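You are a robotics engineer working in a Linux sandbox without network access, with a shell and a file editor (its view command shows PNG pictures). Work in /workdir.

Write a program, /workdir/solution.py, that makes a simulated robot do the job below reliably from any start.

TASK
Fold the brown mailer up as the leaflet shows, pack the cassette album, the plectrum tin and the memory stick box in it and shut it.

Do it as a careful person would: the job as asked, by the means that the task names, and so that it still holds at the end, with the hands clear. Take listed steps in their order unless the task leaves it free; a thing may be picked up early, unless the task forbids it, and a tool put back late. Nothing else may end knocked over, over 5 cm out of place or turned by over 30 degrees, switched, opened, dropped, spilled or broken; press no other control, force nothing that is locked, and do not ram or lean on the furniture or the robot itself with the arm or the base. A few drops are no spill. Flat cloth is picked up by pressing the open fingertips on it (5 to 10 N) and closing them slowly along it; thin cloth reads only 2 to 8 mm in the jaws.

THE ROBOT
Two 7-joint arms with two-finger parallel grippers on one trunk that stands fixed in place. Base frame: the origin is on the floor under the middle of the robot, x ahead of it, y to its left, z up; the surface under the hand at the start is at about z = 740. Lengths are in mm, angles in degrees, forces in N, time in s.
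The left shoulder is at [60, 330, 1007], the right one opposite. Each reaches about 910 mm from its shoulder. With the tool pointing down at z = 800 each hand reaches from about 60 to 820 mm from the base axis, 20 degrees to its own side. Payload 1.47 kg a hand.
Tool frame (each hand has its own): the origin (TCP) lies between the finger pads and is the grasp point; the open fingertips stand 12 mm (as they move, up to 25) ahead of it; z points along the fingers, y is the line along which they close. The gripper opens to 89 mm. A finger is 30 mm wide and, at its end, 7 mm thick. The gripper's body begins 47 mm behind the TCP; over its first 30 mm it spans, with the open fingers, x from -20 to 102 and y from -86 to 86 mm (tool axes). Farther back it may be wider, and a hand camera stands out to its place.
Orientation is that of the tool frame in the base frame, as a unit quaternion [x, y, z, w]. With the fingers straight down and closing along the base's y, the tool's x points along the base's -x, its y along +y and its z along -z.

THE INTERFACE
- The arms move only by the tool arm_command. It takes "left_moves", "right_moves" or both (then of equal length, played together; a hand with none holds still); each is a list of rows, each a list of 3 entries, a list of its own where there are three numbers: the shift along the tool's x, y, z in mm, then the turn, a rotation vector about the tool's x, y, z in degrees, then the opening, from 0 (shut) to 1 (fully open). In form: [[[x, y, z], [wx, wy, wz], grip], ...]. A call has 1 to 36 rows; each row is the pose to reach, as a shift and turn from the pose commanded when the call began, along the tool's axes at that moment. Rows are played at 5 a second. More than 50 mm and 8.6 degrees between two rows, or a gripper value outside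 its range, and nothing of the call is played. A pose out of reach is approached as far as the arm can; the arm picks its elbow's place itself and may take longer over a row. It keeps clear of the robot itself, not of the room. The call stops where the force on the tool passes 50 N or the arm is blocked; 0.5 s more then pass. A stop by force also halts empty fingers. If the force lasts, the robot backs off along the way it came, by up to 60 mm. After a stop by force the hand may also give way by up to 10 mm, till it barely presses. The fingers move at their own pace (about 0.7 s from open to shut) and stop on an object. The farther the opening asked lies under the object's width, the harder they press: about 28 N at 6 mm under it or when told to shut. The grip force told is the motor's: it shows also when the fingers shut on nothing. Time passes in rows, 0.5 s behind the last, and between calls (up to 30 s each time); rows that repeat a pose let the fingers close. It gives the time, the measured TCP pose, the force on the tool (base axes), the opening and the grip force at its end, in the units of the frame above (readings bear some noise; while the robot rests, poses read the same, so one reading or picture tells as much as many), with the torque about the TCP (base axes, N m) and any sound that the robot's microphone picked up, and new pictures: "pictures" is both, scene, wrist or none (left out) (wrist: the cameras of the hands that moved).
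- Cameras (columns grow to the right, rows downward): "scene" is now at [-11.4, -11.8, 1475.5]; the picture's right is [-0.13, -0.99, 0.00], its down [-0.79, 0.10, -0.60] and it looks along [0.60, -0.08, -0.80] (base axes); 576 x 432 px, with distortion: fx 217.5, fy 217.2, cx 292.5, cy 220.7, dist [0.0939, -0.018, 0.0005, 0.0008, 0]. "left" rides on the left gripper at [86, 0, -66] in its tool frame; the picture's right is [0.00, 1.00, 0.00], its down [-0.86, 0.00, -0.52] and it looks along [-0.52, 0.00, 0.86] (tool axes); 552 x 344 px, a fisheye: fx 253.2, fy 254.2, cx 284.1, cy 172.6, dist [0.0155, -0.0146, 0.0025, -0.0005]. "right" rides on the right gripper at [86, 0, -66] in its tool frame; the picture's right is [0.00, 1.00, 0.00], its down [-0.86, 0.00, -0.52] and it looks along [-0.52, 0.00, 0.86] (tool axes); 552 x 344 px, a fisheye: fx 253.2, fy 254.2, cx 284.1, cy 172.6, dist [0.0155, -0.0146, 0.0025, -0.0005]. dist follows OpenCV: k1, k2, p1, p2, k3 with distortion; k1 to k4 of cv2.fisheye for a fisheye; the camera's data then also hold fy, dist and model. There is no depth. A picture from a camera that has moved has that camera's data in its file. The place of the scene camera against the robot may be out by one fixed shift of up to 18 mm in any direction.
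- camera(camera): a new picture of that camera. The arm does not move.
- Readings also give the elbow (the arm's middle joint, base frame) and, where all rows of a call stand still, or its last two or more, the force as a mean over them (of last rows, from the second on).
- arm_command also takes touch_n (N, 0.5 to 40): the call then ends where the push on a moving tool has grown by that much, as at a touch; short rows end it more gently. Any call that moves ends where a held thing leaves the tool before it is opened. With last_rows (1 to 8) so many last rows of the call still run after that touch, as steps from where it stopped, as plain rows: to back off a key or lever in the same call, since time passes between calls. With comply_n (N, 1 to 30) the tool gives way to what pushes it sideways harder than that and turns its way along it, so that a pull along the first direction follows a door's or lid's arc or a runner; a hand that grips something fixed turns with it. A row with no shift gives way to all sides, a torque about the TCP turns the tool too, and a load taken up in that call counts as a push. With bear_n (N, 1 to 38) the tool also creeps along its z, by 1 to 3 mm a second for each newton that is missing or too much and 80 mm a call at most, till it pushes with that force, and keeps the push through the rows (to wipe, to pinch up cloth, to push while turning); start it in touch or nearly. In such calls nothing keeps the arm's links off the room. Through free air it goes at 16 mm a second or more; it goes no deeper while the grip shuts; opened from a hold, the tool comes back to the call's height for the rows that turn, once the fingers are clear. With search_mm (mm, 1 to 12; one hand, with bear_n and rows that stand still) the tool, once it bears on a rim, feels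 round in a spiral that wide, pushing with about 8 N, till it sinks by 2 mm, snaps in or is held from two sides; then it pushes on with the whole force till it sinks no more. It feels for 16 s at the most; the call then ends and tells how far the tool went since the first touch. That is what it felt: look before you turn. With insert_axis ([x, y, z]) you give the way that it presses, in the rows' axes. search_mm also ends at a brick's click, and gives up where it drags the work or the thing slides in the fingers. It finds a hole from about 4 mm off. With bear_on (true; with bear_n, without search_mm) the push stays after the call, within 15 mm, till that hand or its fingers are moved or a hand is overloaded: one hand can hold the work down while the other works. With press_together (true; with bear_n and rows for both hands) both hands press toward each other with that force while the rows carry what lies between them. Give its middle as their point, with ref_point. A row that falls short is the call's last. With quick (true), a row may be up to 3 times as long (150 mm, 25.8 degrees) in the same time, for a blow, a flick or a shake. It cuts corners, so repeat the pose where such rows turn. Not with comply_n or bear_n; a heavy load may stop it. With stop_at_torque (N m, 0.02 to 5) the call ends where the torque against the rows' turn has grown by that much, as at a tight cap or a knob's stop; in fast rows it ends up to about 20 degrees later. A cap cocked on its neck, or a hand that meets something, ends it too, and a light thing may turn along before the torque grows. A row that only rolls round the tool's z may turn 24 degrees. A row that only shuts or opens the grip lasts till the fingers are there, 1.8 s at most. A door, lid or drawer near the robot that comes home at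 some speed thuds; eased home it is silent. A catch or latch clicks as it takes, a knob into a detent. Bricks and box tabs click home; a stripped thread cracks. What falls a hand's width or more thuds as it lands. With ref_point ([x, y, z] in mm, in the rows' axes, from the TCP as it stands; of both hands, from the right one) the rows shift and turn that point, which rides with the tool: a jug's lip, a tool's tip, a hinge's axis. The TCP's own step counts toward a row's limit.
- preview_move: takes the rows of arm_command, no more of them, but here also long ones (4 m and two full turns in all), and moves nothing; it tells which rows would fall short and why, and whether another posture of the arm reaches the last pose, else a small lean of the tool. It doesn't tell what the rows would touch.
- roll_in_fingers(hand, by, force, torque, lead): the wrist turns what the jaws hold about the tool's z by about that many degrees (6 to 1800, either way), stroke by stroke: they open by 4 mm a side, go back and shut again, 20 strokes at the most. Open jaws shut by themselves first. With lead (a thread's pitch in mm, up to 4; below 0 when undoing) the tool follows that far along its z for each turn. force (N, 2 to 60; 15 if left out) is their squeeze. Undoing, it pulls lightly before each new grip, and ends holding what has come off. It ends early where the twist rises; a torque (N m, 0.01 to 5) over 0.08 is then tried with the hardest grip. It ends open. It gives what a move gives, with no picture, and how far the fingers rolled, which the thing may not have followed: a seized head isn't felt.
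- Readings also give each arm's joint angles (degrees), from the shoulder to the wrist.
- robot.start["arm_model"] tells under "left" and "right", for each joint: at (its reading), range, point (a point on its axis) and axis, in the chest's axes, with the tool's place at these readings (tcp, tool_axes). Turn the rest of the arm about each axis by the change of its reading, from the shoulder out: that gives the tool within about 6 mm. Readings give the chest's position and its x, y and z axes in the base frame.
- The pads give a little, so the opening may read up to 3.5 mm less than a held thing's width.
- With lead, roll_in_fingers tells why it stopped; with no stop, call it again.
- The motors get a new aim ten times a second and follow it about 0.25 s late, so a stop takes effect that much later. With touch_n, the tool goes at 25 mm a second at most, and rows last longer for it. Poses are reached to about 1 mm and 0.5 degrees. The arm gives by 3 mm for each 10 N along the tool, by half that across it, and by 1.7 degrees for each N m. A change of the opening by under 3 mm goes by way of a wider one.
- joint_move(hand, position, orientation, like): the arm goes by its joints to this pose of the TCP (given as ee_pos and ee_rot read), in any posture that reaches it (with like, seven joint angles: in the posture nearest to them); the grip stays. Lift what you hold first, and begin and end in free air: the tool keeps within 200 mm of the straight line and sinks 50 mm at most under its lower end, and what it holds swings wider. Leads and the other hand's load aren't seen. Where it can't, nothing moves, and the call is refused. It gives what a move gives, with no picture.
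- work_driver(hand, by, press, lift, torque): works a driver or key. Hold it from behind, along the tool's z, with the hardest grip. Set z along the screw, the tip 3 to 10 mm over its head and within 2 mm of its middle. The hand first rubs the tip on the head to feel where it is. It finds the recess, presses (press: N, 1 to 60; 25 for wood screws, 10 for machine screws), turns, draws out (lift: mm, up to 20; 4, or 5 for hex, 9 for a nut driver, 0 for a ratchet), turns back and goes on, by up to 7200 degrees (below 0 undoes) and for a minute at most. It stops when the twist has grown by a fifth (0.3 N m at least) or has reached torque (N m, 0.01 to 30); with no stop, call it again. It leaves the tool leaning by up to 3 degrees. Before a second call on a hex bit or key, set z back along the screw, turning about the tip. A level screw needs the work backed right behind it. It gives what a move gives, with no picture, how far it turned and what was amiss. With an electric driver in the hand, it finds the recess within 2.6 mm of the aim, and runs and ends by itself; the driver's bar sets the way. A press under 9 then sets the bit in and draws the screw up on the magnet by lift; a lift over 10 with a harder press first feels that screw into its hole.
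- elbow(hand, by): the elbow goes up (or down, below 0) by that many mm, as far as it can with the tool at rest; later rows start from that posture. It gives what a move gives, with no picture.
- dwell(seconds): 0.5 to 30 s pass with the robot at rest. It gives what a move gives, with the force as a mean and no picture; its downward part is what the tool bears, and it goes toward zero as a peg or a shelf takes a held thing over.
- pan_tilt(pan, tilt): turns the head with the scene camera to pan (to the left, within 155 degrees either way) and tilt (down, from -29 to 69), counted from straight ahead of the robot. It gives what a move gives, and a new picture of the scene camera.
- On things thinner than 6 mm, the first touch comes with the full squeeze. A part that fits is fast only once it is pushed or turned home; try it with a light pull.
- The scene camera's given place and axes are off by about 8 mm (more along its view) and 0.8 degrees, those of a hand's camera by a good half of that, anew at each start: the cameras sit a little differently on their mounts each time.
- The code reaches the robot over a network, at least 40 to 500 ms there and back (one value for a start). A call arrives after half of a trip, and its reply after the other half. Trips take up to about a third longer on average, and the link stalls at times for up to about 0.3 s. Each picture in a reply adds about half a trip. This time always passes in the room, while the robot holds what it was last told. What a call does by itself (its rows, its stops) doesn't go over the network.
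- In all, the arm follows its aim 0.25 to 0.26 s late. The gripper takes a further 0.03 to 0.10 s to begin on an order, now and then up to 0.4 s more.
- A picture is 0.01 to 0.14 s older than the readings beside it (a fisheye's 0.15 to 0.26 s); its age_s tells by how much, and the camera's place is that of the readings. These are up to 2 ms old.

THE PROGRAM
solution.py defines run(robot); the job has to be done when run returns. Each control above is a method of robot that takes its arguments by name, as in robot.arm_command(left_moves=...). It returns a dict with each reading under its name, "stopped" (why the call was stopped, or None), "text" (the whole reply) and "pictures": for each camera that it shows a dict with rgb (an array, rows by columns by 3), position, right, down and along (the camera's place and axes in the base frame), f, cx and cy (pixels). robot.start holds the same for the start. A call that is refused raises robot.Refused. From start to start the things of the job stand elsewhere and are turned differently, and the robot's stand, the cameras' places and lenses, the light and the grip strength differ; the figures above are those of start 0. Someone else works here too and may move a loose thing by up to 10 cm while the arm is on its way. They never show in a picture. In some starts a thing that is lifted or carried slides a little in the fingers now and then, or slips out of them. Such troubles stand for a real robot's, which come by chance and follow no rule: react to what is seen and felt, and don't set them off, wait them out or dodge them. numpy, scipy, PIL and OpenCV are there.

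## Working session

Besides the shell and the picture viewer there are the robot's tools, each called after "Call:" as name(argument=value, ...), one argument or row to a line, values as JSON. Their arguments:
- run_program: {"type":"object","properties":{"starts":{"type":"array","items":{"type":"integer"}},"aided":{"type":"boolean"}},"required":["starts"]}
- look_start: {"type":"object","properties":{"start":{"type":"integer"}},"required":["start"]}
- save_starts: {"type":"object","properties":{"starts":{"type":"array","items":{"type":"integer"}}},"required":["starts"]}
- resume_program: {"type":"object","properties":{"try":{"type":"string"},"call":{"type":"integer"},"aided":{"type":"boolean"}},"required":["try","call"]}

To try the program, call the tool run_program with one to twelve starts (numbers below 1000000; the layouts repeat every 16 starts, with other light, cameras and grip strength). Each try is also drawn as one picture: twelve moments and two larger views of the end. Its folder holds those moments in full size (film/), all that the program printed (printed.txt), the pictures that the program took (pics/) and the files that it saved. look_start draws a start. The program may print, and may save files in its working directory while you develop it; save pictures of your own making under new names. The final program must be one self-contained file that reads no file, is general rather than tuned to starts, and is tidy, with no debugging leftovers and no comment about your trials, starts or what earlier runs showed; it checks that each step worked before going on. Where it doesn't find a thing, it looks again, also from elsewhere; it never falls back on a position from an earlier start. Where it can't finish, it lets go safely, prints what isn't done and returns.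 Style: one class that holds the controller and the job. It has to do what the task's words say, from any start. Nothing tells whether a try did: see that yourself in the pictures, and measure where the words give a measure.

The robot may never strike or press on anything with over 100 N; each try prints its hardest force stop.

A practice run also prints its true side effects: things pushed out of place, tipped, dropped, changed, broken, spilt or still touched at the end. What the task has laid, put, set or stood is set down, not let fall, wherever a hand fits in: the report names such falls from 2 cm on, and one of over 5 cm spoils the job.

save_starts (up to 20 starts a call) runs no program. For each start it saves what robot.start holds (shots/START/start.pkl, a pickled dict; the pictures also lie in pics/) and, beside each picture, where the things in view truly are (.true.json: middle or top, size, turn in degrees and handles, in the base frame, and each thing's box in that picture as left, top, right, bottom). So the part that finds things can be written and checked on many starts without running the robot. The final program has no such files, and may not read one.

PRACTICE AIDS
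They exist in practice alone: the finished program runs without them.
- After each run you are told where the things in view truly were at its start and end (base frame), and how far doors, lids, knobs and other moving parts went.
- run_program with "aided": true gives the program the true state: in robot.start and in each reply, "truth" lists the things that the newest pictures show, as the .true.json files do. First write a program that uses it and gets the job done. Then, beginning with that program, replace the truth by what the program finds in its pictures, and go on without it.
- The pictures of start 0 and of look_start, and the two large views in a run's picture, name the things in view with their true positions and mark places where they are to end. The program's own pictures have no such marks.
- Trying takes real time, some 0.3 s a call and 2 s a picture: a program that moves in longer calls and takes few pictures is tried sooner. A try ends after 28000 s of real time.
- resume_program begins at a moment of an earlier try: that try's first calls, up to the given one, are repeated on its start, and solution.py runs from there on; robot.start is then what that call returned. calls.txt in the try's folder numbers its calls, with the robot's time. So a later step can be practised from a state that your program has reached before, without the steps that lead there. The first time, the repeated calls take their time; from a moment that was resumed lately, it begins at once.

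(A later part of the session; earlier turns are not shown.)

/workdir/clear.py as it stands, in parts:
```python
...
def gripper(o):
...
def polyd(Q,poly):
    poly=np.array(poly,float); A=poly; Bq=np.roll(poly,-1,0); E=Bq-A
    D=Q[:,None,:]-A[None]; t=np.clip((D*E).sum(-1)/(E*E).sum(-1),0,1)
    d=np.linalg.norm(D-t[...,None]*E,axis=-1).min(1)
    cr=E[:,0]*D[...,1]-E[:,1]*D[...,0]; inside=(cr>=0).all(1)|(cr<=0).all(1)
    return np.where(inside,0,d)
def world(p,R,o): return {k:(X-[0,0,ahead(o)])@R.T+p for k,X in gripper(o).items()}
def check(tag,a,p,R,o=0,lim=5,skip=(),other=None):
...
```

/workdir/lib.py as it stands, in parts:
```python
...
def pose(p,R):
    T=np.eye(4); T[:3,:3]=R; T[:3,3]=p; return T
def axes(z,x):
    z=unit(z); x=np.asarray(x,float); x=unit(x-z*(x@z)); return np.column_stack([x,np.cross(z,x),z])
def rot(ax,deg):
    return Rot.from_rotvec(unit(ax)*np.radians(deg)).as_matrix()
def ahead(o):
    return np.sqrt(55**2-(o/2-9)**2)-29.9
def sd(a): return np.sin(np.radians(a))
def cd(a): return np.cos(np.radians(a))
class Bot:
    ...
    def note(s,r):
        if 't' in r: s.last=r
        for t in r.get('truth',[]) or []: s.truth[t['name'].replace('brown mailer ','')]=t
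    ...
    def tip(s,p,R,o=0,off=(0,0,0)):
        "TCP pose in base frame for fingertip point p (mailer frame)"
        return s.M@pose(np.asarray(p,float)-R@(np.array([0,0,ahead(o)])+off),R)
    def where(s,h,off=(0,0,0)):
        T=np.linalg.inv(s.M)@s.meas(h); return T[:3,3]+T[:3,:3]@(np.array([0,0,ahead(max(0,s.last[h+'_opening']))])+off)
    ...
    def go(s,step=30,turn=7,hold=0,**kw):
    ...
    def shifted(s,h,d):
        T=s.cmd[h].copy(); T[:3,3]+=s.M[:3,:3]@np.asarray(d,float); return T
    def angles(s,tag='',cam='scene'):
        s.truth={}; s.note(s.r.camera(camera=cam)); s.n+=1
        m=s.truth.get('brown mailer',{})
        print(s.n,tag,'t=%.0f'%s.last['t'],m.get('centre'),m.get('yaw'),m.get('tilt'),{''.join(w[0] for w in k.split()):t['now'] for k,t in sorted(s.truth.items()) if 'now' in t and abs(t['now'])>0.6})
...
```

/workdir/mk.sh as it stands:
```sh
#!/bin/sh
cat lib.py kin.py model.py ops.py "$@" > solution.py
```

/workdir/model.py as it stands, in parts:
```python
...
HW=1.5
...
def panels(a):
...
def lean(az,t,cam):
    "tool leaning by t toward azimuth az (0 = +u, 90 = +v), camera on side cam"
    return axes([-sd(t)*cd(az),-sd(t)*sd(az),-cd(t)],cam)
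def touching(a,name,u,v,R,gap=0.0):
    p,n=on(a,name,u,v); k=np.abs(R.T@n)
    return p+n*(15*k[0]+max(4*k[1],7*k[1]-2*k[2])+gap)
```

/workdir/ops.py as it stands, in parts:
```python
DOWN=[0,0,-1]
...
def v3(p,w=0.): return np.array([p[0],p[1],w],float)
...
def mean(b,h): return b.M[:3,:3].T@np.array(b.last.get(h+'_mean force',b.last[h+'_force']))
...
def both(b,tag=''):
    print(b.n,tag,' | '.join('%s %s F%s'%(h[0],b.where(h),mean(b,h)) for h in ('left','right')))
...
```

Call:
resume_program(
  try="028_start1",
  call=14,
  aided=true,
)

```text
start 1: the program ran to its end; ended at 221 s after 34 calls; force stops 0; side effects: order box is still touched; picture: runs/029_start1/film.png
truly, at the start (base frame, mm): brown mailer middle [440.0, -29.0, 741.0], turned -99.0 degrees; cassette album middle [639.0, 195.0, 774.0], turned -32.0 degrees; brown mailer inside top [444.0, -30.0, 743.0], turned -99.0 degrees; plectrum tin middle [521.0, -358.0, 748.0], turned 122.0 degrees; memory stick box middle [392.0, -361.0, 748.0], turned 141.0 degrees; brown mailer right inner wall middle [408.0, -234.0, 741.0], turned to 0.0 degrees (shut 90.0, open 0.0); brown mailer right wall top middle [414.0, -194.0, 741.0], turned to 0.0 degrees (shut 90.0, open 0.0); brown mailer right outer wall middle [421.0, -154.0, 741.0], turned to -0.0 degrees (shut 90.0, open 0.0); brown mailer right back ear middle [515.0, -153.0, 741.0], turned to 0.0 degrees (shut 90.0, open 0.0); brown mailer left front ear middle [365.0, 94.0, 741.0], turned to -0.0 degrees (shut 90.0, open 0.0); brown mailer right front ear middle [332.0, -124.0, 741.0], turned to -0.0 degrees (shut 90.0, open 0.0); brown mailer left outer wall middle [459.0, 95.0, 741.0], turned to -0.0 degrees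 (shut 90.0, open 0.0); brown mailer front wall middle [347.0, -15.0, 741.0], turned to -0.0 degrees (shut 90.0, open 0.0); brown mailer left wall top middle [466.0, 135.0, 741.0], turned to 0.0 degrees (shut 90.0, open 0.0); green-dot piano key middle [370.0, -441.0, 748.0], turned -88.0 degrees; brown mailer right lid wing middle [608.0, -162.0, 741.0], turned to 0.0 degrees (shut 90.0, open 0.0)
truly, at the end (base frame, mm): brown mailer middle [440.0, -30.0, 741.0], turned -98.0 degrees; cassette album middle [639.0, 195.0, 774.0], turned -32.0 degrees; brown mailer inside top [444.0, -30.0, 743.0], turned -98.0 degrees; plectrum tin middle [521.0, -358.0, 748.0], turned 122.0 degrees; memory stick box middle [392.0, -361.0, 748.0], turned 141.0 degrees; brown mailer back wall middle [534.0, -43.0, 741.0], turned to 0.0 degrees (shut 90.0, open 0.0); brown mailer front wall middle [348.0, -16.0, 744.0], turned to 3.7 degrees (shut 90.0, open 0.0); brown mailer left back ear middle [548.0, 66.0, 742.0], turned to 0.1 degrees (shut 90.0, open 0.0); brown mailer left outer wall middle [458.0, 95.0, 742.0], turned to 0.1 degrees (shut 90.0, open 0.0); brown mailer right front ear middle [333.0, -126.0, 744.0], turned to -0.0 degrees (shut 90.0, open 0.0); brown mailer left wall top middle [464.0, 135.0, 742.0], turned to -0.0 degrees (shut 90.0, open 0.0); brown mailer left front ear middle [365.0, 92.0, 744.0], turned to -0.0 degrees (shut 90.0, open 0.0); brown mailer lid middle [625.0, -57.0, 742.0], turned to -0.0 degrees (shut 90.0, open 0.0); brown mailer right back ear middle [516.0, -152.0, 742.0], turned to 0.0 degrees (shut 90.0, open 0.0); brown mailer left lid wing middle [639.0, 47.0, 741.0], turned to 0.0 degrees (shut 90.0, open 0.0); brown mailer right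 outer wall middle [422.0, -155.0, 742.0], turned to 0.1 degrees (shut 90.0, open 0.0)
truly, parts that move: brown mailer right inner wall turns from 90 (shut) to 0 (open) degrees: 0 at the start, 0 to 0 on the way, 0 at the end; brown mailer right wall top turns from 90 (shut) to 0 (open) degrees: 0 at the start, -0.1 to 0 on the way, -0.1 at the end; brown mailer right outer wall turns from 90 (shut) to 0 (open) degrees: -0 at the start, -0 to 0.2 on the way, 0.1 at the end; brown mailer right back ear turns from 90 (shut) to 0 (open) degrees: 0 at the start, 0 to 0 on the way, 0 at the end; brown mailer left front ear turns from 90 (shut) to 0 (open) degrees: -0 at the start, -0 to -0 on the way, -0 at the end; brown mailer right front ear turns from 90 (shut) to 0 (open) degrees: -0 at the start, -0 to -0 on the way, -0 at the end; brown mailer left outer wall turns from 90 (shut) to 0 (open) degrees: -0 at the start, -0 to 0.1 on the way, 0.1 at the end; brown mailer front wall turns from 90 (shut) to 0 (open) degrees: -0 at the start, -0 to 3.7 on the way, 3.7 at the end
1 final l [-26.2  35.9   4. ] F[ 0.8  1.9 24.8] | r [ 27.9 -33.6  49.3] F[ 0.   0.3 -0.2]
2 peak t=38 [441.0, -30.0, 741.0] -98.0 0 {'fw': 3.5}
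4 rest t=42 [441.0, -30.0, 741.0] -98.0 0 {'fw': 3.5}
5 later t=53 [441.0, -30.0, 741.0] -98.0 0 {'fw': 3.5}
6 final l [-26.3  35.8   4. ] F[ 0.5  1.4 24.7] | r [ 27.3 -35.4  48.2] F[0.3 0.4 0. ]
7 peak t=56 [441.0, -30.0, 741.0] -98.0 0 {'fw': 3.5}
7 waited l [-26.3  35.8   4. ] F[ 0.7  1.7 24.6] | r [ 27.3 -35.5  48.3] F[ 0.1 -0.1 -0.1]
9 rest t=65 [441.0, -30.0, 741.0] -98.0 0 {'fw': 3.5}
10 later t=76 [441.0, -30.0, 741.0] -98.0 0 {'fw': 3.5}
11 final l [-26.3  35.7   4. ] F[ 0.6  1.2 24.7] | r [ 28.6 -33.8  48.2] F[ 0.   0.1 -0.1]
12 peak t=79 [441.0, -30.0, 741.0] -98.0 0 {'fw': 3.5}
12 waited l [-26.3  35.6   4. ] F[ 0.5  1.3 24.9] | r [ 28.5 -33.9  48.3] F[-0. -0. -0.]
14 rest t=113 [441.0, -30.0, 741.0] -98.0 0 {'fw': 3.6}
15 later t=124 [440.0, -30.0, 741.0] -98.0 0 {'fw': 3.6}
16 final l [-26.4  35.6   4. ] F[ 0.6  0.8 25. ] | r [ 27.2 -34.1  49.3] F[-0.1  0.1 -0.3]
17 peak t=127 [440.0, -30.0, 741.0] -98.0 0 {'fw': 3.6}
17 waited l [-26.4  35.5   4. ] F[ 0.3  1.1 25.1] | r [ 27.2 -34.2  49.3] F[ 0. -0.  0.]
19 rest t=161 [440.0, -30.0, 741.0] -98.0 0 {'fw': 3.6}
20 later t=172 [440.0, -30.0, 741.0] -98.0 0 {'fw': 3.7}
21 final l [-26.4  35.5   4. ] F[-0.1  1.  25.1] | r [ 27.4 -29.2  43.6] F[-0.2  0.1  0.1]
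22 peak t=175 [440.0, -30.0, 741.0] -98.0 0 {'fw': 3.7}
22 waited l [-26.4  35.4   4. ] F[ 0.3  0.8 25.1] | r [ 27.4 -29.3  43.6] F[-0.  0.  0.]
24 rest t=210 [440.0, -30.0, 741.0] -98.0 0 {'fw': 3.7}
25 later t=220 [440.0, -30.0, 741.0] -98.0 0 {'fw': 3.7}
```

```bash
cd /workdir; sed -n 1,14p runs/028_start1/calls.txt | tr '\n' ';'; cat > e14.py <<'EOF'
def run(robot):
    b=Bot(robot); b.M=pose([440,-29,740],rot([0,0,1],-98.7))
    h='right'; R=axes(DOWN,[0,1,0]); H=v3((28,-56.5)); out=v3((0,-1)); L=75; r=60
    at=lambda x,w:b.tip(H+out*(x+15)+[0,0,w],R)
    def fw():
        b.note(robot.camera(camera='right')); return b.truth['front wall']['now']
    def st(t): 
        c=b.where(h)-H; a=fw(); x=c@out-15
        print(t,'x %.1f w %.1f'%(x,c[2]),'F',mean(b,h),'a',a,'edge slip %.1f rad %.1f'%(-x*sd(a)+(c[2]-1.5)*cd(a),x*cd(a)+(c[2]-1.5)*sd(a)))
    b.go(**{h:[at(L+6,-0.3),at(L-1,-0.3)]},step=2,hold=3); st('in')
    b.go(**{h:[at(L-4.5,0.7)]},step=2,hold=3); st('pre')
    for a in (4,8,12,17,22,28,35,42,50):
        b.go(**{h:[at((L-4.5)*cd(a),0.7+(L-4.5)*sd(a))]},step=3,hold=3); st(a)
    b.go(**{h:[b.shifted(h,out*30)]},step=3); st('off')
EOF
./mk.sh e14.py
```

```text
1 1.4 s arm_command;2 6.0 s joint_move;3 9.8 s joint_move;4 11.7 s arm_command;5 13.9 s arm_command;6 16.5 s arm_command;7 18.2 s arm_command;8 19.5 s joint_move;9 21.3 s arm_command;10 23.9 s arm_command;11 28.8 s arm_command;12 30.9 s arm_command;13 31.1 s camera;14 36.3 s arm_command;
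```

Call:
resume_program(
  try="028_start1",
  call=9,
  aided=true,
)

```text
start 1: the program ran to its end; ended at 49 s after 24 calls; force stops 0; side effects: order box is still touched; picture: runs/030_start1/film.png
truly, at the start (base frame, mm): brown mailer middle [440.0, -29.0, 741.0], turned -99.0 degrees; cassette album middle [639.0, 195.0, 774.0], turned -32.0 degrees; brown mailer inside top [444.0, -30.0, 743.0], turned -99.0 degrees; plectrum tin middle [521.0, -358.0, 748.0], turned 122.0 degrees; memory stick box middle [392.0, -361.0, 748.0], turned 141.0 degrees; brown mailer right inner wall middle [408.0, -234.0, 741.0], turned to 0.0 degrees (shut 90.0, open 0.0); brown mailer right wall top middle [414.0, -194.0, 741.0], turned to 0.0 degrees (shut 90.0, open 0.0); brown mailer right outer wall middle [421.0, -154.0, 741.0], turned to -0.0 degrees (shut 90.0, open 0.0); brown mailer right back ear middle [515.0, -153.0, 741.0], turned to 0.0 degrees (shut 90.0, open 0.0); brown mailer left front ear middle [365.0, 94.0, 741.0], turned to -0.0 degrees (shut 90.0, open 0.0); brown mailer right front ear middle [332.0, -124.0, 741.0], turned to -0.0 degrees (shut 90.0, open 0.0); brown mailer left outer wall middle [459.0, 95.0, 741.0], turned to -0.0 degrees (shut 90.0, open 0.0); brown mailer front wall middle [347.0, -15.0, 741.0], turned to -0.0 degrees (shut 90.0, open 0.0); brown mailer left wall top middle [466.0, 135.0, 741.0], turned to 0.0 degrees (shut 90.0, open 0.0); green-dot piano key middle [370.0, -441.0, 748.0], turned -88.0 degrees; brown mailer right lid wing middle [608.0, -162.0, 741.0], turned to 0.0 degrees (shut 90.0, open 0.0)
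truly, at the end (base frame, mm): brown mailer middle [442.0, -31.0, 741.0], turned -98.0 degrees; cassette album middle [639.0, 195.0, 774.0], turned -32.0 degrees; brown mailer inside top [446.0, -31.0, 743.0], turned -98.0 degrees; plectrum tin middle [521.0, -358.0, 748.0], turned 122.0 degrees; memory stick box middle [392.0, -361.0, 748.0], turned 141.0 degrees; brown mailer back wall middle [535.0, -43.0, 741.0], turned to 0.0 degrees (shut 90.0, open 0.0); brown mailer front wall middle [351.0, -18.0, 754.0], turned to 19.2 degrees (shut 90.0, open 0.0); brown mailer left back ear middle [549.0, 66.0, 742.0], turned to 0.1 degrees (shut 90.0, open 0.0); brown mailer left outer wall middle [459.0, 94.0, 742.0], turned to 0.4 degrees (shut 90.0, open 0.0); brown mailer right front ear middle [338.0, -128.0, 753.0], turned to -0.0 degrees (shut 90.0, open 0.0); brown mailer left wall top middle [464.0, 135.0, 742.0], turned to -0.0 degrees (shut 90.0, open 0.0); brown mailer left front ear middle [367.0, 91.0, 753.0], turned to 0.0 degrees (shut 90.0, open 0.0); brown mailer lid middle [627.0, -55.0, 742.0], turned to -0.0 degrees (shut 90.0, open 0.0); brown mailer right back ear middle [519.0, -152.0, 742.0], turned to 0.0 degrees (shut 90.0, open 0.0); brown mailer left lid wing middle [640.0, 49.0, 742.0], turned to 0.0 degrees (shut 90.0, open 0.0); brown mailer right outer wall middle [425.0, -155.0, 742.0], turned to 0.2 degrees (shut 90.0, open 0.0)
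truly, parts that move: brown mailer right inner wall turns from 90 (shut) to 0 (open) degrees: 0 at the start, 0 to 0 on the way, 0 at the end; brown mailer right wall top turns from 90 (shut) to 0 (open) degrees: 0 at the start, 0 to 0 on the way, 0 at the end; brown mailer right outer wall turns from 90 (shut) to 0 (open) degrees: -0 at the start, -0 to 0.2 on the way, 0.2 at the end; brown mailer right back ear turns from 90 (shut) to 0 (open) degrees: 0 at the start, 0 to 0 on the way, 0 at the end; brown mailer left front ear turns from 90 (shut) to 0 (open) degrees: -0 at the start, -0 to -0 on the way, 0 at the end; brown mailer right front ear turns from 90 (shut) to 0 (open) degrees: -0 at the start, -0 to -0 on the way, -0 at the end; brown mailer left outer wall turns from 90 (shut) to 0 (open) degrees: -0 at the start, -0 to 0.4 on the way, 0.4 at the end; brown mailer front wall turns from 90 (shut) to 0 (open) degrees: -0 at the start, -0 to 45.2 on the way, 19.2 at the end
in x 75.6 w -0.4 F [ 0.2 -4.6  7.9] a -0.0 edge slip -1.9 rad 75.6
pre x 74.8 w 0.0 F [-0.1 -7.7  2.8] a -0.0 edge slip -1.5 rad 74.8
4 x 73.9 w 2.6 F [ 0.5 -7.6 -0.1] a 1.8 edge slip -1.2 rad 73.9
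8 x 73.8 w 7.2 F [ 1.5 -6.4 -0.5] a 4.5 edge slip -0.1 rad 74.0
12 x 72.7 w 12.2 F [-0.3 -6.2 -0.9] a 6.7 edge slip 2.2 rad 73.4
17 x 71.9 w 17.1 F [ 1.7 -7.6 -0.8] a 9.1 edge slip 4.1 rad 73.4
22 x 70.5 w 23.9 F [ 1.4 -8.5 -0.6] a 12.6 edge slip 6.5 rad 73.7
28 x 67.9 w 29.1 F [  2.4 -11.1   0.2] a 17.2 edge slip 6.3 rad 73.0
35 x 62.8 w 38.2 F [ 1.6 -8.3  0.7] a 28.3 edge slip 2.6 rad 72.7
42 x 56.9 w 45.8 F [  3.3 -11.6   5.1] a 36.9 edge slip 1.3 rad 72.1
50 x 50.0 w 54.1 F [  3.6 -11.5   7.3] a 45.2 edge slip 1.6 rad 72.6
off x 75.5 w 53.7 F [-0.5 -0.4  0.8] a 19.2 edge slip 24.5 rad 88.5
```

```bash
cd /workdir; tail -3 runs/030_start1/calls.txt; cat > e14.py <<'EOF'
def run(robot):
    b=Bot(robot); b.M=pose([442,-31,740],rot([0,0,1],-98))
    h='right'; R=axes(DOWN,[0,1,0]); H=v3((28,-56.5)); out=v3((0,-1)); L=75; r=60; d=12
    at=lambda x,w:b.tip(H+out*(x+15)+[0,0,w],R)
    push=lambda a,g=0:at(r*cd(a)+(1.5+g)*sd(a),1.5+r*sd(a)-(1.5+g)*cd(a))
    b.go(**{h:[at(L+6,50),at(L+6,3)]},step=15); b.angles('rest1')
    b.go(**{h:[at(L*cd(a)+1.5*sd(a)-0.5,max(3,L*sd(a)+1.5-d*(1-a/600))) for a in np.linspace(10,85,11)]},step=8)
    for final,wait in ((130,0),(130,5),(130,30),(130,30),(140,0),(140,30)):
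        b.go(**{h:[push(a) for a in np.linspace(90,final,6)]},step=12,hold=2); b.angles('peak')
        if wait: b.note(robot.dwell(seconds=wait)); both(b,'waited')
        b.go(**{h:[push(a,1) for a in np.linspace(final,80,8)]+[at(45,56)]},step=15); b.angles('rest')
    b.note(robot.dwell(seconds=30)); b.angles('later')
EOF
./mk.sh e14.py
```

```text
31 46.0 s camera
32 49.0 s arm_command
33 49.2 s camera
```

Call:
resume_program(
  try="030_start1",
  call=33,
  aided=true,
)

```text
start 1: the program ran to its end; ended at 223 s after 33 calls; force stops 0; side effects: order box is still touched; picture: runs/031_start1/film.png
truly, at the start (base frame, mm): brown mailer middle [440.0, -29.0, 741.0], turned -99.0 degrees; cassette album middle [639.0, 195.0, 774.0], turned -32.0 degrees; brown mailer inside top [444.0, -30.0, 743.0], turned -99.0 degrees; plectrum tin middle [521.0, -358.0, 748.0], turned 122.0 degrees; memory stick box middle [392.0, -361.0, 748.0], turned 141.0 degrees; brown mailer right inner wall middle [408.0, -234.0, 741.0], turned to 0.0 degrees (shut 90.0, open 0.0); brown mailer right wall top middle [414.0, -194.0, 741.0], turned to 0.0 degrees (shut 90.0, open 0.0); brown mailer right outer wall middle [421.0, -154.0, 741.0], turned to -0.0 degrees (shut 90.0, open 0.0); brown mailer right back ear middle [515.0, -153.0, 741.0], turned to 0.0 degrees (shut 90.0, open 0.0); brown mailer left front ear middle [365.0, 94.0, 741.0], turned to -0.0 degrees (shut 90.0, open 0.0); brown mailer right front ear middle [332.0, -124.0, 741.0], turned to -0.0 degrees (shut 90.0, open 0.0); brown mailer left outer wall middle [459.0, 95.0, 741.0], turned to -0.0 degrees (shut 90.0, open 0.0); brown mailer front wall middle [347.0,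 -15.0, 741.0], turned to -0.0 degrees (shut 90.0, open 0.0); brown mailer left wall top middle [466.0, 135.0, 741.0], turned to 0.0 degrees (shut 90.0, open 0.0); green-dot piano key middle [370.0, -441.0, 748.0], turned -88.0 degrees; brown mailer right lid wing middle [608.0, -162.0, 741.0], turned to 0.0 degrees (shut 90.0, open 0.0)
truly, at the end (base frame, mm): brown mailer middle [442.0, -30.0, 741.0], turned -97.0 degrees; brown mailer inside top [446.0, -31.0, 743.0], turned -97.0 degrees; plectrum tin middle [521.0, -358.0, 748.0], turned 122.0 degrees; memory stick box middle [392.0, -361.0, 748.0], turned 141.0 degrees; brown mailer back wall middle [535.0, -43.0, 742.0], turned to 0.0 degrees (shut 90.0, open 0.0); brown mailer front wall middle [380.0, -22.0, 778.0], turned to 81.4 degrees (shut 90.0, open 0.0); brown mailer left back ear middle [548.0, 67.0, 742.0], turned to 0.1 degrees (shut 90.0, open 0.0); brown mailer left outer wall middle [458.0, 95.0, 742.0], turned to 0.1 degrees (shut 90.0, open 0.0); brown mailer right front ear middle [366.0, -132.0, 777.0], turned to -1.0 degrees (shut 90.0, open 0.0); brown mailer left front ear middle [394.0, 87.0, 777.0], turned to -1.0 degrees (shut 90.0, open 0.0); brown mailer left wall top middle [464.0, 135.0, 742.0], turned to -0.0 degrees (shut 90.0, open 0.0); brown mailer lid middle [627.0, -55.0, 742.0], turned to -0.0 degrees (shut 90.0, open 0.0); brown mailer right back ear middle [520.0, -152.0, 742.0], turned to 0.0 degrees (shut 90.0, open 0.0); brown mailer left lid wing middle [640.0, 50.0, 742.0], turned to -0.0 degrees (shut 90.0, open 0.0); brown mailer right outer wall middle [426.0, -155.0, 742.0], turned to 0.0 degrees (shut 90.0, open 0.0); brown mailer left inner wall middle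 [469.0, 175.0, 742.0], turned to -0.0 degrees (shut 90.0, open 0.0)
truly, parts that move: brown mailer right inner wall turns from 90 (shut) to 0 (open) degrees: 0 at the start, 0 to 0 on the way, 0 at the end; brown mailer right wall top turns from 90 (shut) to 0 (open) degrees: 0 at the start, 0 to 0 on the way, -0 at the end; brown mailer right outer wall turns from 90 (shut) to 0 (open) degrees: -0 at the start, -0 to 0.2 on the way, 0 at the end; brown mailer right back ear turns from 90 (shut) to 0 (open) degrees: 0 at the start, 0 to 0 on the way, 0 at the end; brown mailer left front ear turns from 90 (shut) to 0 (open) degrees: -0 at the start, -8.6 to -0 on the way, -1 at the end; brown mailer right front ear turns from 90 (shut) to 0 (open) degrees: -0 at the start, -8.6 to -0 on the way, -1 at the end; brown mailer left outer wall turns from 90 (shut) to 0 (open) degrees: -0 at the start, -0 to 0.4 on the way, 0.1 at the end; brown mailer front wall turns from 90 (shut) to 0 (open) degrees: -0 at the start, -0 to 139.4 on the way, 81.4 at the end
2 rest1 t=51 [442.0, -31.0, 741.0] -98.0 0 {'fw': 19.4}
5 peak t=58 [442.0, -31.0, 742.0] -98.0 0 {'fw': 129.2}
7 rest t=61 [442.0, -31.0, 741.0] -98.0 0 {'fw': 67.7}
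9 peak t=65 [442.0, -31.0, 742.0] -98.0 0 {'fw': 129.1}
9 waited l [-26.7  35.5   4.2] F[ 0.8  3.  24.3] | r [ 29.3 -33.9  49.4] F[ 0.3 -1.9  0.6]
11 rest t=74 [442.0, -31.0, 741.0] -98.0 0 {'fw': 75.5}
13 peak t=77 [442.0, -31.0, 741.0] -98.0 0 {'fw': 129.7}
13 waited l [-26.8  35.3   4.2] F[ 0.7  2.6 24.4] | r [ 28.  -33.9  49.2] F[ 0.5 -1.4  1. ]
15 rest t=111 [442.0, -30.0, 741.0] -98.0 0 {'fw': 76.6}
17 peak t=114 [442.0, -30.0, 741.0] -98.0 0 {'fw': 130.3}
17 waited l [-26.9  35.2   4.2] F[ 0.4  2.3 24.6] | r [ 28.8 -33.8  48. ] F[ 0.5 -1.6  0.8]
19 rest t=148 [442.0, -30.0, 741.0] -98.0 0 {'fw': 77.0}
21 peak t=151 [442.0, -30.0, 742.0] -98.0 0 {'fw': 139.4, 'lfe': -8.6, 'rfe': -8.6}
23 rest t=154 [442.0, -30.0, 741.0] -98.0 0 {'fw': 79.8, 'lfe': -0.9, 'rfe': -0.9}
25 peak t=158 [442.0, -30.0, 741.0] -98.0 0 {'fw': 137.9, 'lfe': -5.6, 'rfe': -5.6}
25 waited l [-27.   35.2   4.2] F[ 0.3  2.3 24.6] | r [ 28.5 -27.   43.1] F[ 1.  -4.1  2.6]
27 rest t=191 [442.0, -30.0, 741.0] -97.0 0 {'fw': 81.4, 'lfe': -1.0, 'rfe': -1.0}
28 later t=222 [442.0, -30.0, 741.0] -97.0 0 {'fw': 81.4, 'lfe': -1.0, 'rfe': -1.0}
```

```bash
cd /workdir; cat o1.py cam.py; python3 o1.py; python3 -c "
from PIL import Image; print(Image.open('v/a.png').size)"
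```

```text
from cam import *
import json
ims=[]
for n in range(16):
    p=load(f'shots/{n}/pics/000_scene.png')
    # x up, y left
    im=ortho(p,(550,0),-90,(-520,520),(-420,420),740,0.37)
    cv2.putText(im,str(n),(4,16),0,0.6,(255,255,0),2)
    for x in (300,500,700,900): cv2.line(im,(0,int((970-x)*0.37)),(8,int((970-x)*0.37)),(255,0,0),1)
    ims.append(im)
Image.fromarray(np.vstack([np.hstack(ims[i*4:i*4+4]) for i in range(4)])).save('v/a.png')
import numpy as np, json, cv2
from PIL import Image
def load(path):
    p=json.load(open(path.replace('.png','.json'))); p['rgb']=np.array(Image.open(path).convert('RGB'))
    for k in ('position','right','down','along','dist'): p[k]=np.array(p[k],float)
    return p
def project(p,P):
    d=np.asarray(P,float)-p['position']
    x,y,z=d@p['right'],d@p['down'],d@p['along']
    k=p['dist']
    if p['model']=='fisheye':
        r=np.hypot(x,y)+1e-9; t=np.arctan2(r,z); t2=t*t
        s=t*(1+t2*(k[0]+t2*(k[1]+t2*(k[2]+t2*k[3]))))/r
        u,v=x*s,y*s
    else:
        x,y=x/z,y/z; r2=x*x+y*y; s=1+r2*(k[0]+r2*(k[1]+r2*k[4]))
        u=x*s+2*k[2]*x*y+k[3]*(r2+2*x*x); v=y*s+k[2]*(r2+2*y*y)+2*k[3]*x*y
    return np.stack([p['f']*u+p['cx'],p['fy']*v+p['cy']],-1)
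def ortho(p,c,yaw,xr,yr,z,s=2):
    xs=np.arange(xr[0],xr[1],1/s); ys=np.arange(yr[1],yr[0],-1/s)
    X,Y=np.meshgrid(xs,ys); a=np.radians(yaw)
    P=np.stack([c[0]+X*np.cos(a)-Y*np.sin(a),c[1]+X*np.sin(a)+Y*np.cos(a),np.full_like(X,z)],-1)
    uv=project(p,P).astype(np.float32)
    return cv2.remap(p['rgb'],uv[...,0],uv[...,1],cv2.INTER_CUBIC)
def grid(im,xr,yr,s,step=20):
    im=im.copy(); o=im.copy()
    for x in range(int(np.ceil(xr[0]/step))*step,xr[1],step):
        u=int((x-xr[0])*s); cv2.line(o,(u,0),(u,im.shape[0]),(0,255,255),1); cv2.putText(im,str(x),(u+2,12),0,0.35,(255,255,0))
    for y in range(int(np.ceil(yr[0]/step))*step,yr[1],step):
        v=int((yr[1]-y)*s); cv2.line(o,(0,v),(im.shape[1],v),(0,255,255),1); cv2.putText(im,str(y),(2,v-2),0,0.35,(255,255,0))
    return cv2.addWeighted(im,0.8,o,0.2,0)
(1540, 1244)
```

View /workdir/v/a.png

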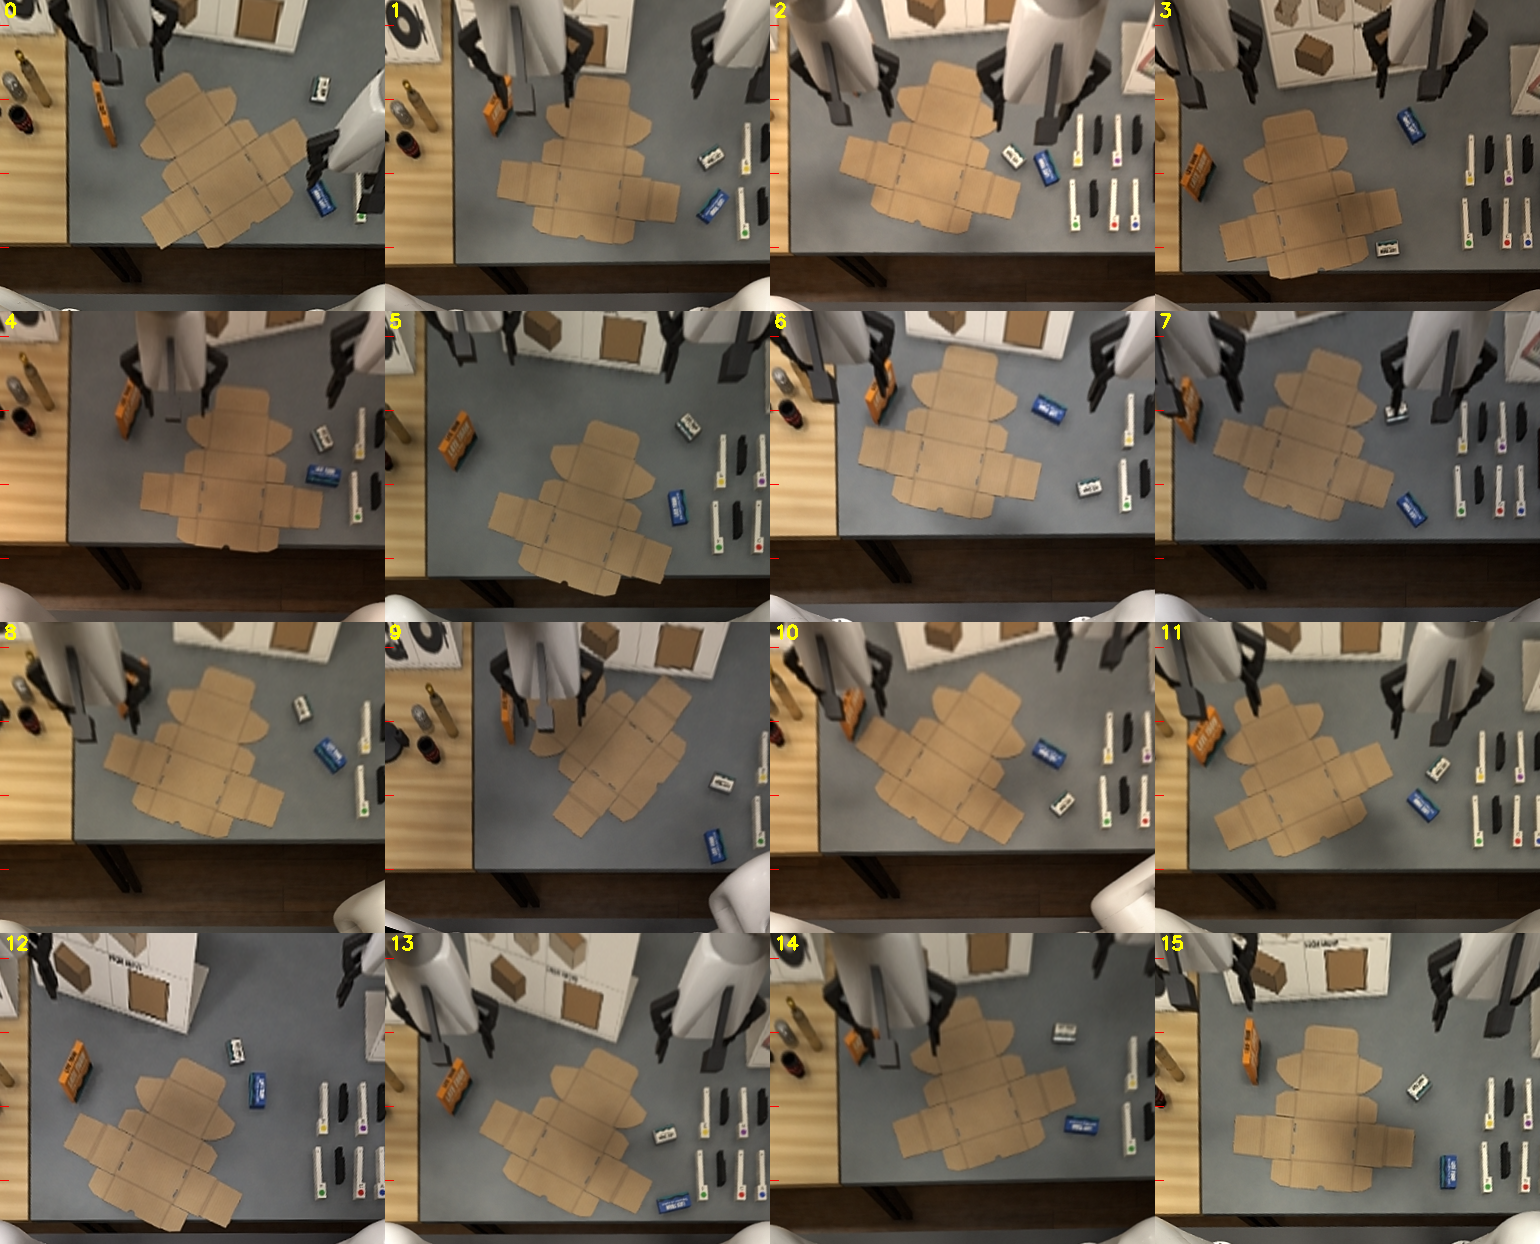

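```bash
cd /workdir; cat > d3.py <<'EOF'
exec(open('clear.py').read())
V=lambda cam:axes([0,0,-1],cam)
def pushpt(H,out,r,a): 
    out=np.array([*out,0.]); return np.array([*H,0.])+out*(r*cd(a)+1.5*sd(a)+15)+[0,0,1.5+r*sd(a)-1.5*cd(a)]
print('wing fold, holder on lid')
for hp,az,t in (((-30,168,12),255,38),((-35,170,12),240,38),((-25,170,12),270,42)):
    Rh=lean(az,t,[cd(az),sd(az),0])
    check('holder',{'wingL':98,'wingR':163},hp,Rh,other=(pushpt((77,194),(1,0),54,163),V([1,0,0]),0),lim=12,skip=[('tip','lid'),('finger','lid')])
print('front bite + back wall, holder on base')
for hp,az,t in (((-15,-34,12),235,38),((-10,-32,12),225,38),((0,-35,12),215,40)):
    Rh=lean(az,t,[cd(az),sd(az),0])
    check('bite',{'front':45,'wingL':98,'wingR':98},hp,Rh,other=((22,-56.5-53-15,53),V([0,-1,0]),0),lim=12,skip=[('tip','base'),('finger','base')])
    for be in (140,160):
        e=np.interp(be,[135,160],[0,-73])
        check('back',{'front':19,'back':be,'lid':-be,'backL':e,'backR':e,'wingL':98,'wingR':90},hp,Rh,other=((77,56.5+75*cd(be)+36,75*sd(be)+14),V([0,1,0]),3),lim=12,skip=[('tip','base'),('finger','base')])
check('pinch',{'back':160,'lid':-160,'backR':-73,'wingR':90},(77,56.5+75*cd(160)+36,75*sd(160)+14),V([0,1,0]),3,lim=10)
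print('front overfold, holder on side')
A={'back':90,'lid':-90,'backL':-42,'backR':-42,'wingL':98,'wingR':98}
for fw in (110,135,150):
    e=np.interp(fw,[135,160],[0,-73]); a=dict(A,front=fw,frontL=e,frontR=e)
    for cam in ([0,1,0],[0,-1,0]): check('push',a,pushpt((25,-56.5),(0,-1),61,fw),V(cam),lim=12)
    check('side',a,(-143,10,7),lean(180,15,[-1,0,0]),other=(pushpt((25,-56.5),(0,-1),61,fw),V([0,-1,0]),0),lim=10)
print('sweeps')
for f,n in ((1,'back'),(-1,'front')):
  for e in (-50,-20,10,45,90,120,155):
    az=f*np.interp(e,[-60,0,30,60,90,120,155],[70,22,15,10,0,-10,-22]); R=lean(az,40,[0,1,0])
    a=dict(A,front=89,frontR=-15 if f>0 else 0,backR=92); a[n+'R']=e
    check('%s %d'%(n,e),a,touching(a,n+'R',127,f*(56.5+16),R),R,lim=7,skip=[('tip',n+'R')])
EOF
python3 d3.py
```

```text
wing fold, holder on lid
holder [-30 168  12] tip/table 3; HANDS 24
holder [-35 170  12] tip/table 3; finger/wingL 7; knuckle/wingL 3; HANDS 29
holder [-25 170  12] tip/table 2; finger/table 11; cam/table 10; cam/base 7; HANDS 13
front bite + back wall, holder on base
bite [-15 -34  12] tip/table 3; tip/front 8; finger/front 8; knuckle/front 7; body/front 2; HANDS 1
back [-15 -34  12] tip/table 3; tip/front 8; finger/front 10; cam/frontL 7
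back [-15 -34  12] tip/table 3; tip/front 8; tip/back 9; tip/lid 9; finger/front 10; cam/frontL 7
bite [-10 -32  12] tip/table 3; tip/front 11; finger/front 10; knuckle/front 8; body/front 1; cam/frontL 4; HANDS 1
back [-10 -32  12] tip/table 3; tip/front 11; finger/front 11; cam/front 8; cam/frontL -7
back [-10 -32  12] tip/table 3; tip/front 11; tip/back 7; tip/lid 8; finger/front 11; finger/back 9; finger/lid 9; cam/front 8; cam/frontL -7
bite [  0 -35  12] tip/table 2; tip/front 9; finger/table 12; finger/front 9; knuckle/front 4; body/front 0; cam/frontL -3; HANDS 1
back [  0 -35  12] tip/table 2; tip/front 9; finger/table 12; finger/front 10; cam/frontL -11
back [  0 -35  12] tip/table 2; tip/front 9; tip/back 11; tip/lid 11; finger/table 12; finger/front 10; finger/back 10; finger/lid 11; cam/frontL -11
pinch [77. 22. 40.] tip/backR 4; tip/wingR -10; finger/backR 2; finger/wingR -16; knuckle/wingR 4
front overfold, holder on side
push [ 25. -52.  59.] tip/front 0; finger/front 4
push [ 25. -52.  59.] tip/front 0; finger/front 4
side [-143   10    7] tip/table 3; tip/outerL 0; tip/topL 6
push [ 25. -29.  46.] tip/front 0; finger/front 8
push [ 25. -29.  46.] tip/front 0; finger/front 8
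side [-143   10    7] tip/table 3; tip/outerL 0; tip/topL 6
push [ 25. -19.  33.] tip/front 0; finger/front 10
push [ 25. -19.  33.] tip/front 0; finger/front 10
side [-143   10    7] tip/table 3; tip/outerL 0; tip/topL 6
sweeps
back -50 [99. 99. 17.] finger/backR 1; knuckle/lid 0; knuckle/wingR -8; body/lid 1; body/wingR -6
back -20 [119.  87.  17.] finger/backR 2
back 10 [129.  65.  17.] finger/backR 3
back 45 [124.  37.  17.] finger/backR 6
back 90 [91. 15. 18.] finger/backR 2
back 120 [74. 14. 18.] finger/backR 5
back 155 [53. 25. 17.] finger/backR 5
front -50 [  99. -100.   17.] finger/frontR 1
front -20 [119. -87.  17.] finger/frontR 2
front 10 [129. -65.  17.] finger/frontR 3
front 45 [125. -37.  18.] finger/frontR 6
front 90 [ 91. -15.  18.] tip/backR 5; finger/frontR 2
front 120 [ 74. -15.  18.] tip/backR 3; finger/frontR 5; finger/backR 2; knuckle/backR 4
front 155 [ 53. -25.  18.] finger/frontR 5; finger/backR 5; knuckle/backR 3; cam/lid 2; cam/wingR 2
```

```bash
cd /workdir; cat >> clear.py <<'EOF'
from scipy.spatial import cKDTree
def panel_pts(a,skip=(),d=4):
    out=[]
    for n,(T,poly) in panels(a).items():
        if n in skip: continue
        P=np.array(poly,float); lo,hi=P.min(0),P.max(0)
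        G=np.stack(np.meshgrid(np.linspace(lo[0],hi[0],int((hi[0]-lo[0])/d)+2),np.linspace(lo[1],hi[1],int((hi[1]-lo[1])/d)+2)),-1).reshape(-1,2)
        G=G[polyd(G,poly)<0.1]; X=np.c_[G,np.full(len(G),HW)]@T[:3,:3].T+T[:3,3]
        out.append(X[X[:,2]>4])
    return np.vstack(out)
def allpts(p,R,o=0): return np.vstack(list(world(np.array(p,float),R,o).values()))
def search(frames,urange,vrange,azr,tr,rolls,w0=3,hand_w=0.6,n=1200):
    "frames: (angles,(p,R,o)); best holder poses"
    PT=cKDTree(np.vstack([panel_pts(a) for a,_ in frames]+[[[0,0,999]]])); HT=cKDTree(np.vstack([allpts(*o)[::2] for _,o in frames]))
    rng=np.random.default_rng(0); G=gripper(0); X=np.vstack(list(G.values()))[::3]-[0,0,ahead(0)]; far=X[:,2]<-45; res=[]
    for i in range(n):
        u=5*round(rng.uniform(*urange)/5); v=5*round(rng.uniform(*vrange)/5); az=15*round(rng.uniform(*azr)/15); t=5*round(rng.uniform(*tr)/5); ro=rng.choice(rolls)
        R=lean(az,t,[cd(az+ro),sd(az+ro),0]); W=X@R.T; W+=[u,v,w0-W[~far,2].min()]
        dp=min(PT.query(W,distance_upper_bound=60)[0].min()-1.5,W[far,2].min()-3); dh=HT.query(W,distance_upper_bound=90)[0].min()
        res.append((min(dp,dh*hand_w),u,v,az,t,ro,dp,dh))
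    for r in sorted(set(res))[::-1][:6]: print('  u %d v %d az %d t %d roll %d panel %.0f hands %.0f'%r[1:])
EOF
cat > d3.py <<'EOF'
exec(open('clear.py').read())
V=lambda cam:axes([0,0,-1],cam)
def pushpt(H,out,r,a): 
    out=np.array([*out,0.]); return np.array([*H,0.])+out*(r*cd(a)+1.5*sd(a)+15)+[0,0,1.5+r*sd(a)-1.5*cd(a)]
print('wing')
search([({'wingL':98,'wingR':a},(pushpt((77,196),(1,0),54,a),V([1,0,0]),0)) for a in (120,145,165)],(-45,0),(160,200),(190,300),(20,45),[90,-90,180,0])
print('front bite')
search([({'wingL':98,'wingR':98,'front':45},((22,-56.5-53-15,53),V([0,-1,0]),0))],(-10,30),(-10,15),(90,200),(10,35),[90,-90,180,0])
print('back')
search([({'front':19,'back':be,'lid':-be,'backL':e,'backR':e,'wingL':98,'wingR':90},((77,56.5+75*cd(be)+36,75*sd(be)+14),V([0,1,0]),3)) for be,e in ((120,0),(140,-10),(160,-73))],(-40,20),(-40,-25),(190,280),(15,45),[90,-90,180,0])
A={'back':90,'lid':-90,'backL':92,'backR':92,'frontL':92,'frontR':92,'front':89,'wingL':98,'wingR':98}
print('sweeps')
R=lean(0,35,[0,1,0])
for f,n in ((1,'back'),(-1,'front')):
  for e in (-45,10,45,90,120,155):
    a=dict(A); a[n+'R']=e
    p=touching(a,n+'R',121,f*(56.5+18),R) if e>=0 else (108,f*(56.5+52*sd(-e)+16.5),19)
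    check('%s %d'%(n,e),a,p,R,lim=9,skip=[('tip',n+'R')])
print('roll')
R=V([1,0,0])
for al,ph in ((45,48),(70,52),(90,60),(90,90),(90,120),(90,150),(90,180)):
  for v in (-5,):
    a=dict(A,outerR=al,rollR=ph); check('%d %d'%(al,ph),a,touching(a,'innerR',170+55,v,R),R,lim=12,skip=[('tip','innerR')],other=((-87,0,82),lean(180,20,[-1,0,0]),0))
EOF
time python3 d3.py
```

```text
wing
  u -35 v 160 az 270 t 40 roll -90 panel 21 hands 33
  u -30 v 165 az 255 t 40 roll -90 panel 20 hands 33
  u -20 v 165 az 240 t 40 roll -90 panel 18 hands 30
  u -30 v 160 az 270 t 40 roll -90 panel 21 hands 29
  u -25 v 160 az 240 t 35 roll -90 panel 17 hands 31
  u -35 v 160 az 255 t 35 roll -90 panel 16 hands 35
front bite
  u 0 v 15 az 90 t 15 roll 90 panel 41 hands 67
  u 15 v 15 az 90 t 25 roll 0 panel 40 hands 76
  u 5 v 10 az 90 t 25 roll 0 panel 40 hands 71
  u -5 v 15 az 105 t 15 roll 90 panel 41 hands 66
  u 0 v 15 az 105 t 15 roll 90 panel 41 hands 66
  u 30 v 15 az 90 t 20 roll 90 panel 38 hands 77
back
  u -10 v -35 az 270 t 20 roll -90 panel 13 hands 29
  u 5 v -35 az 270 t 20 roll 90 panel 13 hands 24
  u 0 v -35 az 270 t 25 roll 90 panel 12 hands 33
  u 0 v -35 az 270 t 25 roll -90 panel 12 hands 33
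  u 10 v -35 az 270 t 25 roll 90 panel 12 hands 28
  u 10 v -35 az 270 t 25 roll -90 panel 12 hands 27
sweeps
back -45 [108. 110.  19.] finger/backR 0; knuckle/backR 2
back 10 [123.  67.  19.] finger/backR 1; knuckle/backR 4
back 45 [121.  42.  19.] finger/backR 4
back 90 [91. 21. 20.] finger/backR 1
back 120 [78. 19. 20.] tip/frontR 9; finger/frontR 9; finger/backR 4
back 155 [60. 26. 19.] finger/backR 2; knuckle/backR 6
front -45 [ 108. -110.   19.] finger/frontR 0; knuckle/frontR 2
front 10 [123. -67.  19.] finger/frontR 1; knuckle/frontR 3
front 45 [121. -42.  20.] finger/frontR 4
front 90 [ 91. -21.  20.] finger/frontR 1
front 120 [ 78. -19.  20.] tip/backR 9; finger/frontR 4; finger/backR 9
front 155 [ 60. -26.  20.] finger/frontR 3; knuckle/frontR 7
roll
45 48 [157.  -5. 117.] finger/innerR 1
70 52 [ 96.  -5. 133.] finger/innerR 6
90 60 [ 42.  -5. 118.] finger/innerR 10
90 90 [28. -5. 83.] HANDS 32
90 120 [30. -5. 60.] finger/innerR 10; HANDS 34
90 150 [42. -5. 38.] finger/innerR 6
90 180 [65. -5. 22.] tip/frontR 2; tip/backR 5; tip/outerR 7; finger/frontR 2; finger/backR 3; finger/outerR 7; finger/topR 11; finger/innerR 0; knuckle/front 11; knuckle/frontR 2; knuckle/backR 3; knuckle/outerR 7; knuckle/topR 2; knuckle/innerR 0
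real	1m4.374s
user	1m2.674s
sys	0m0.394s
```

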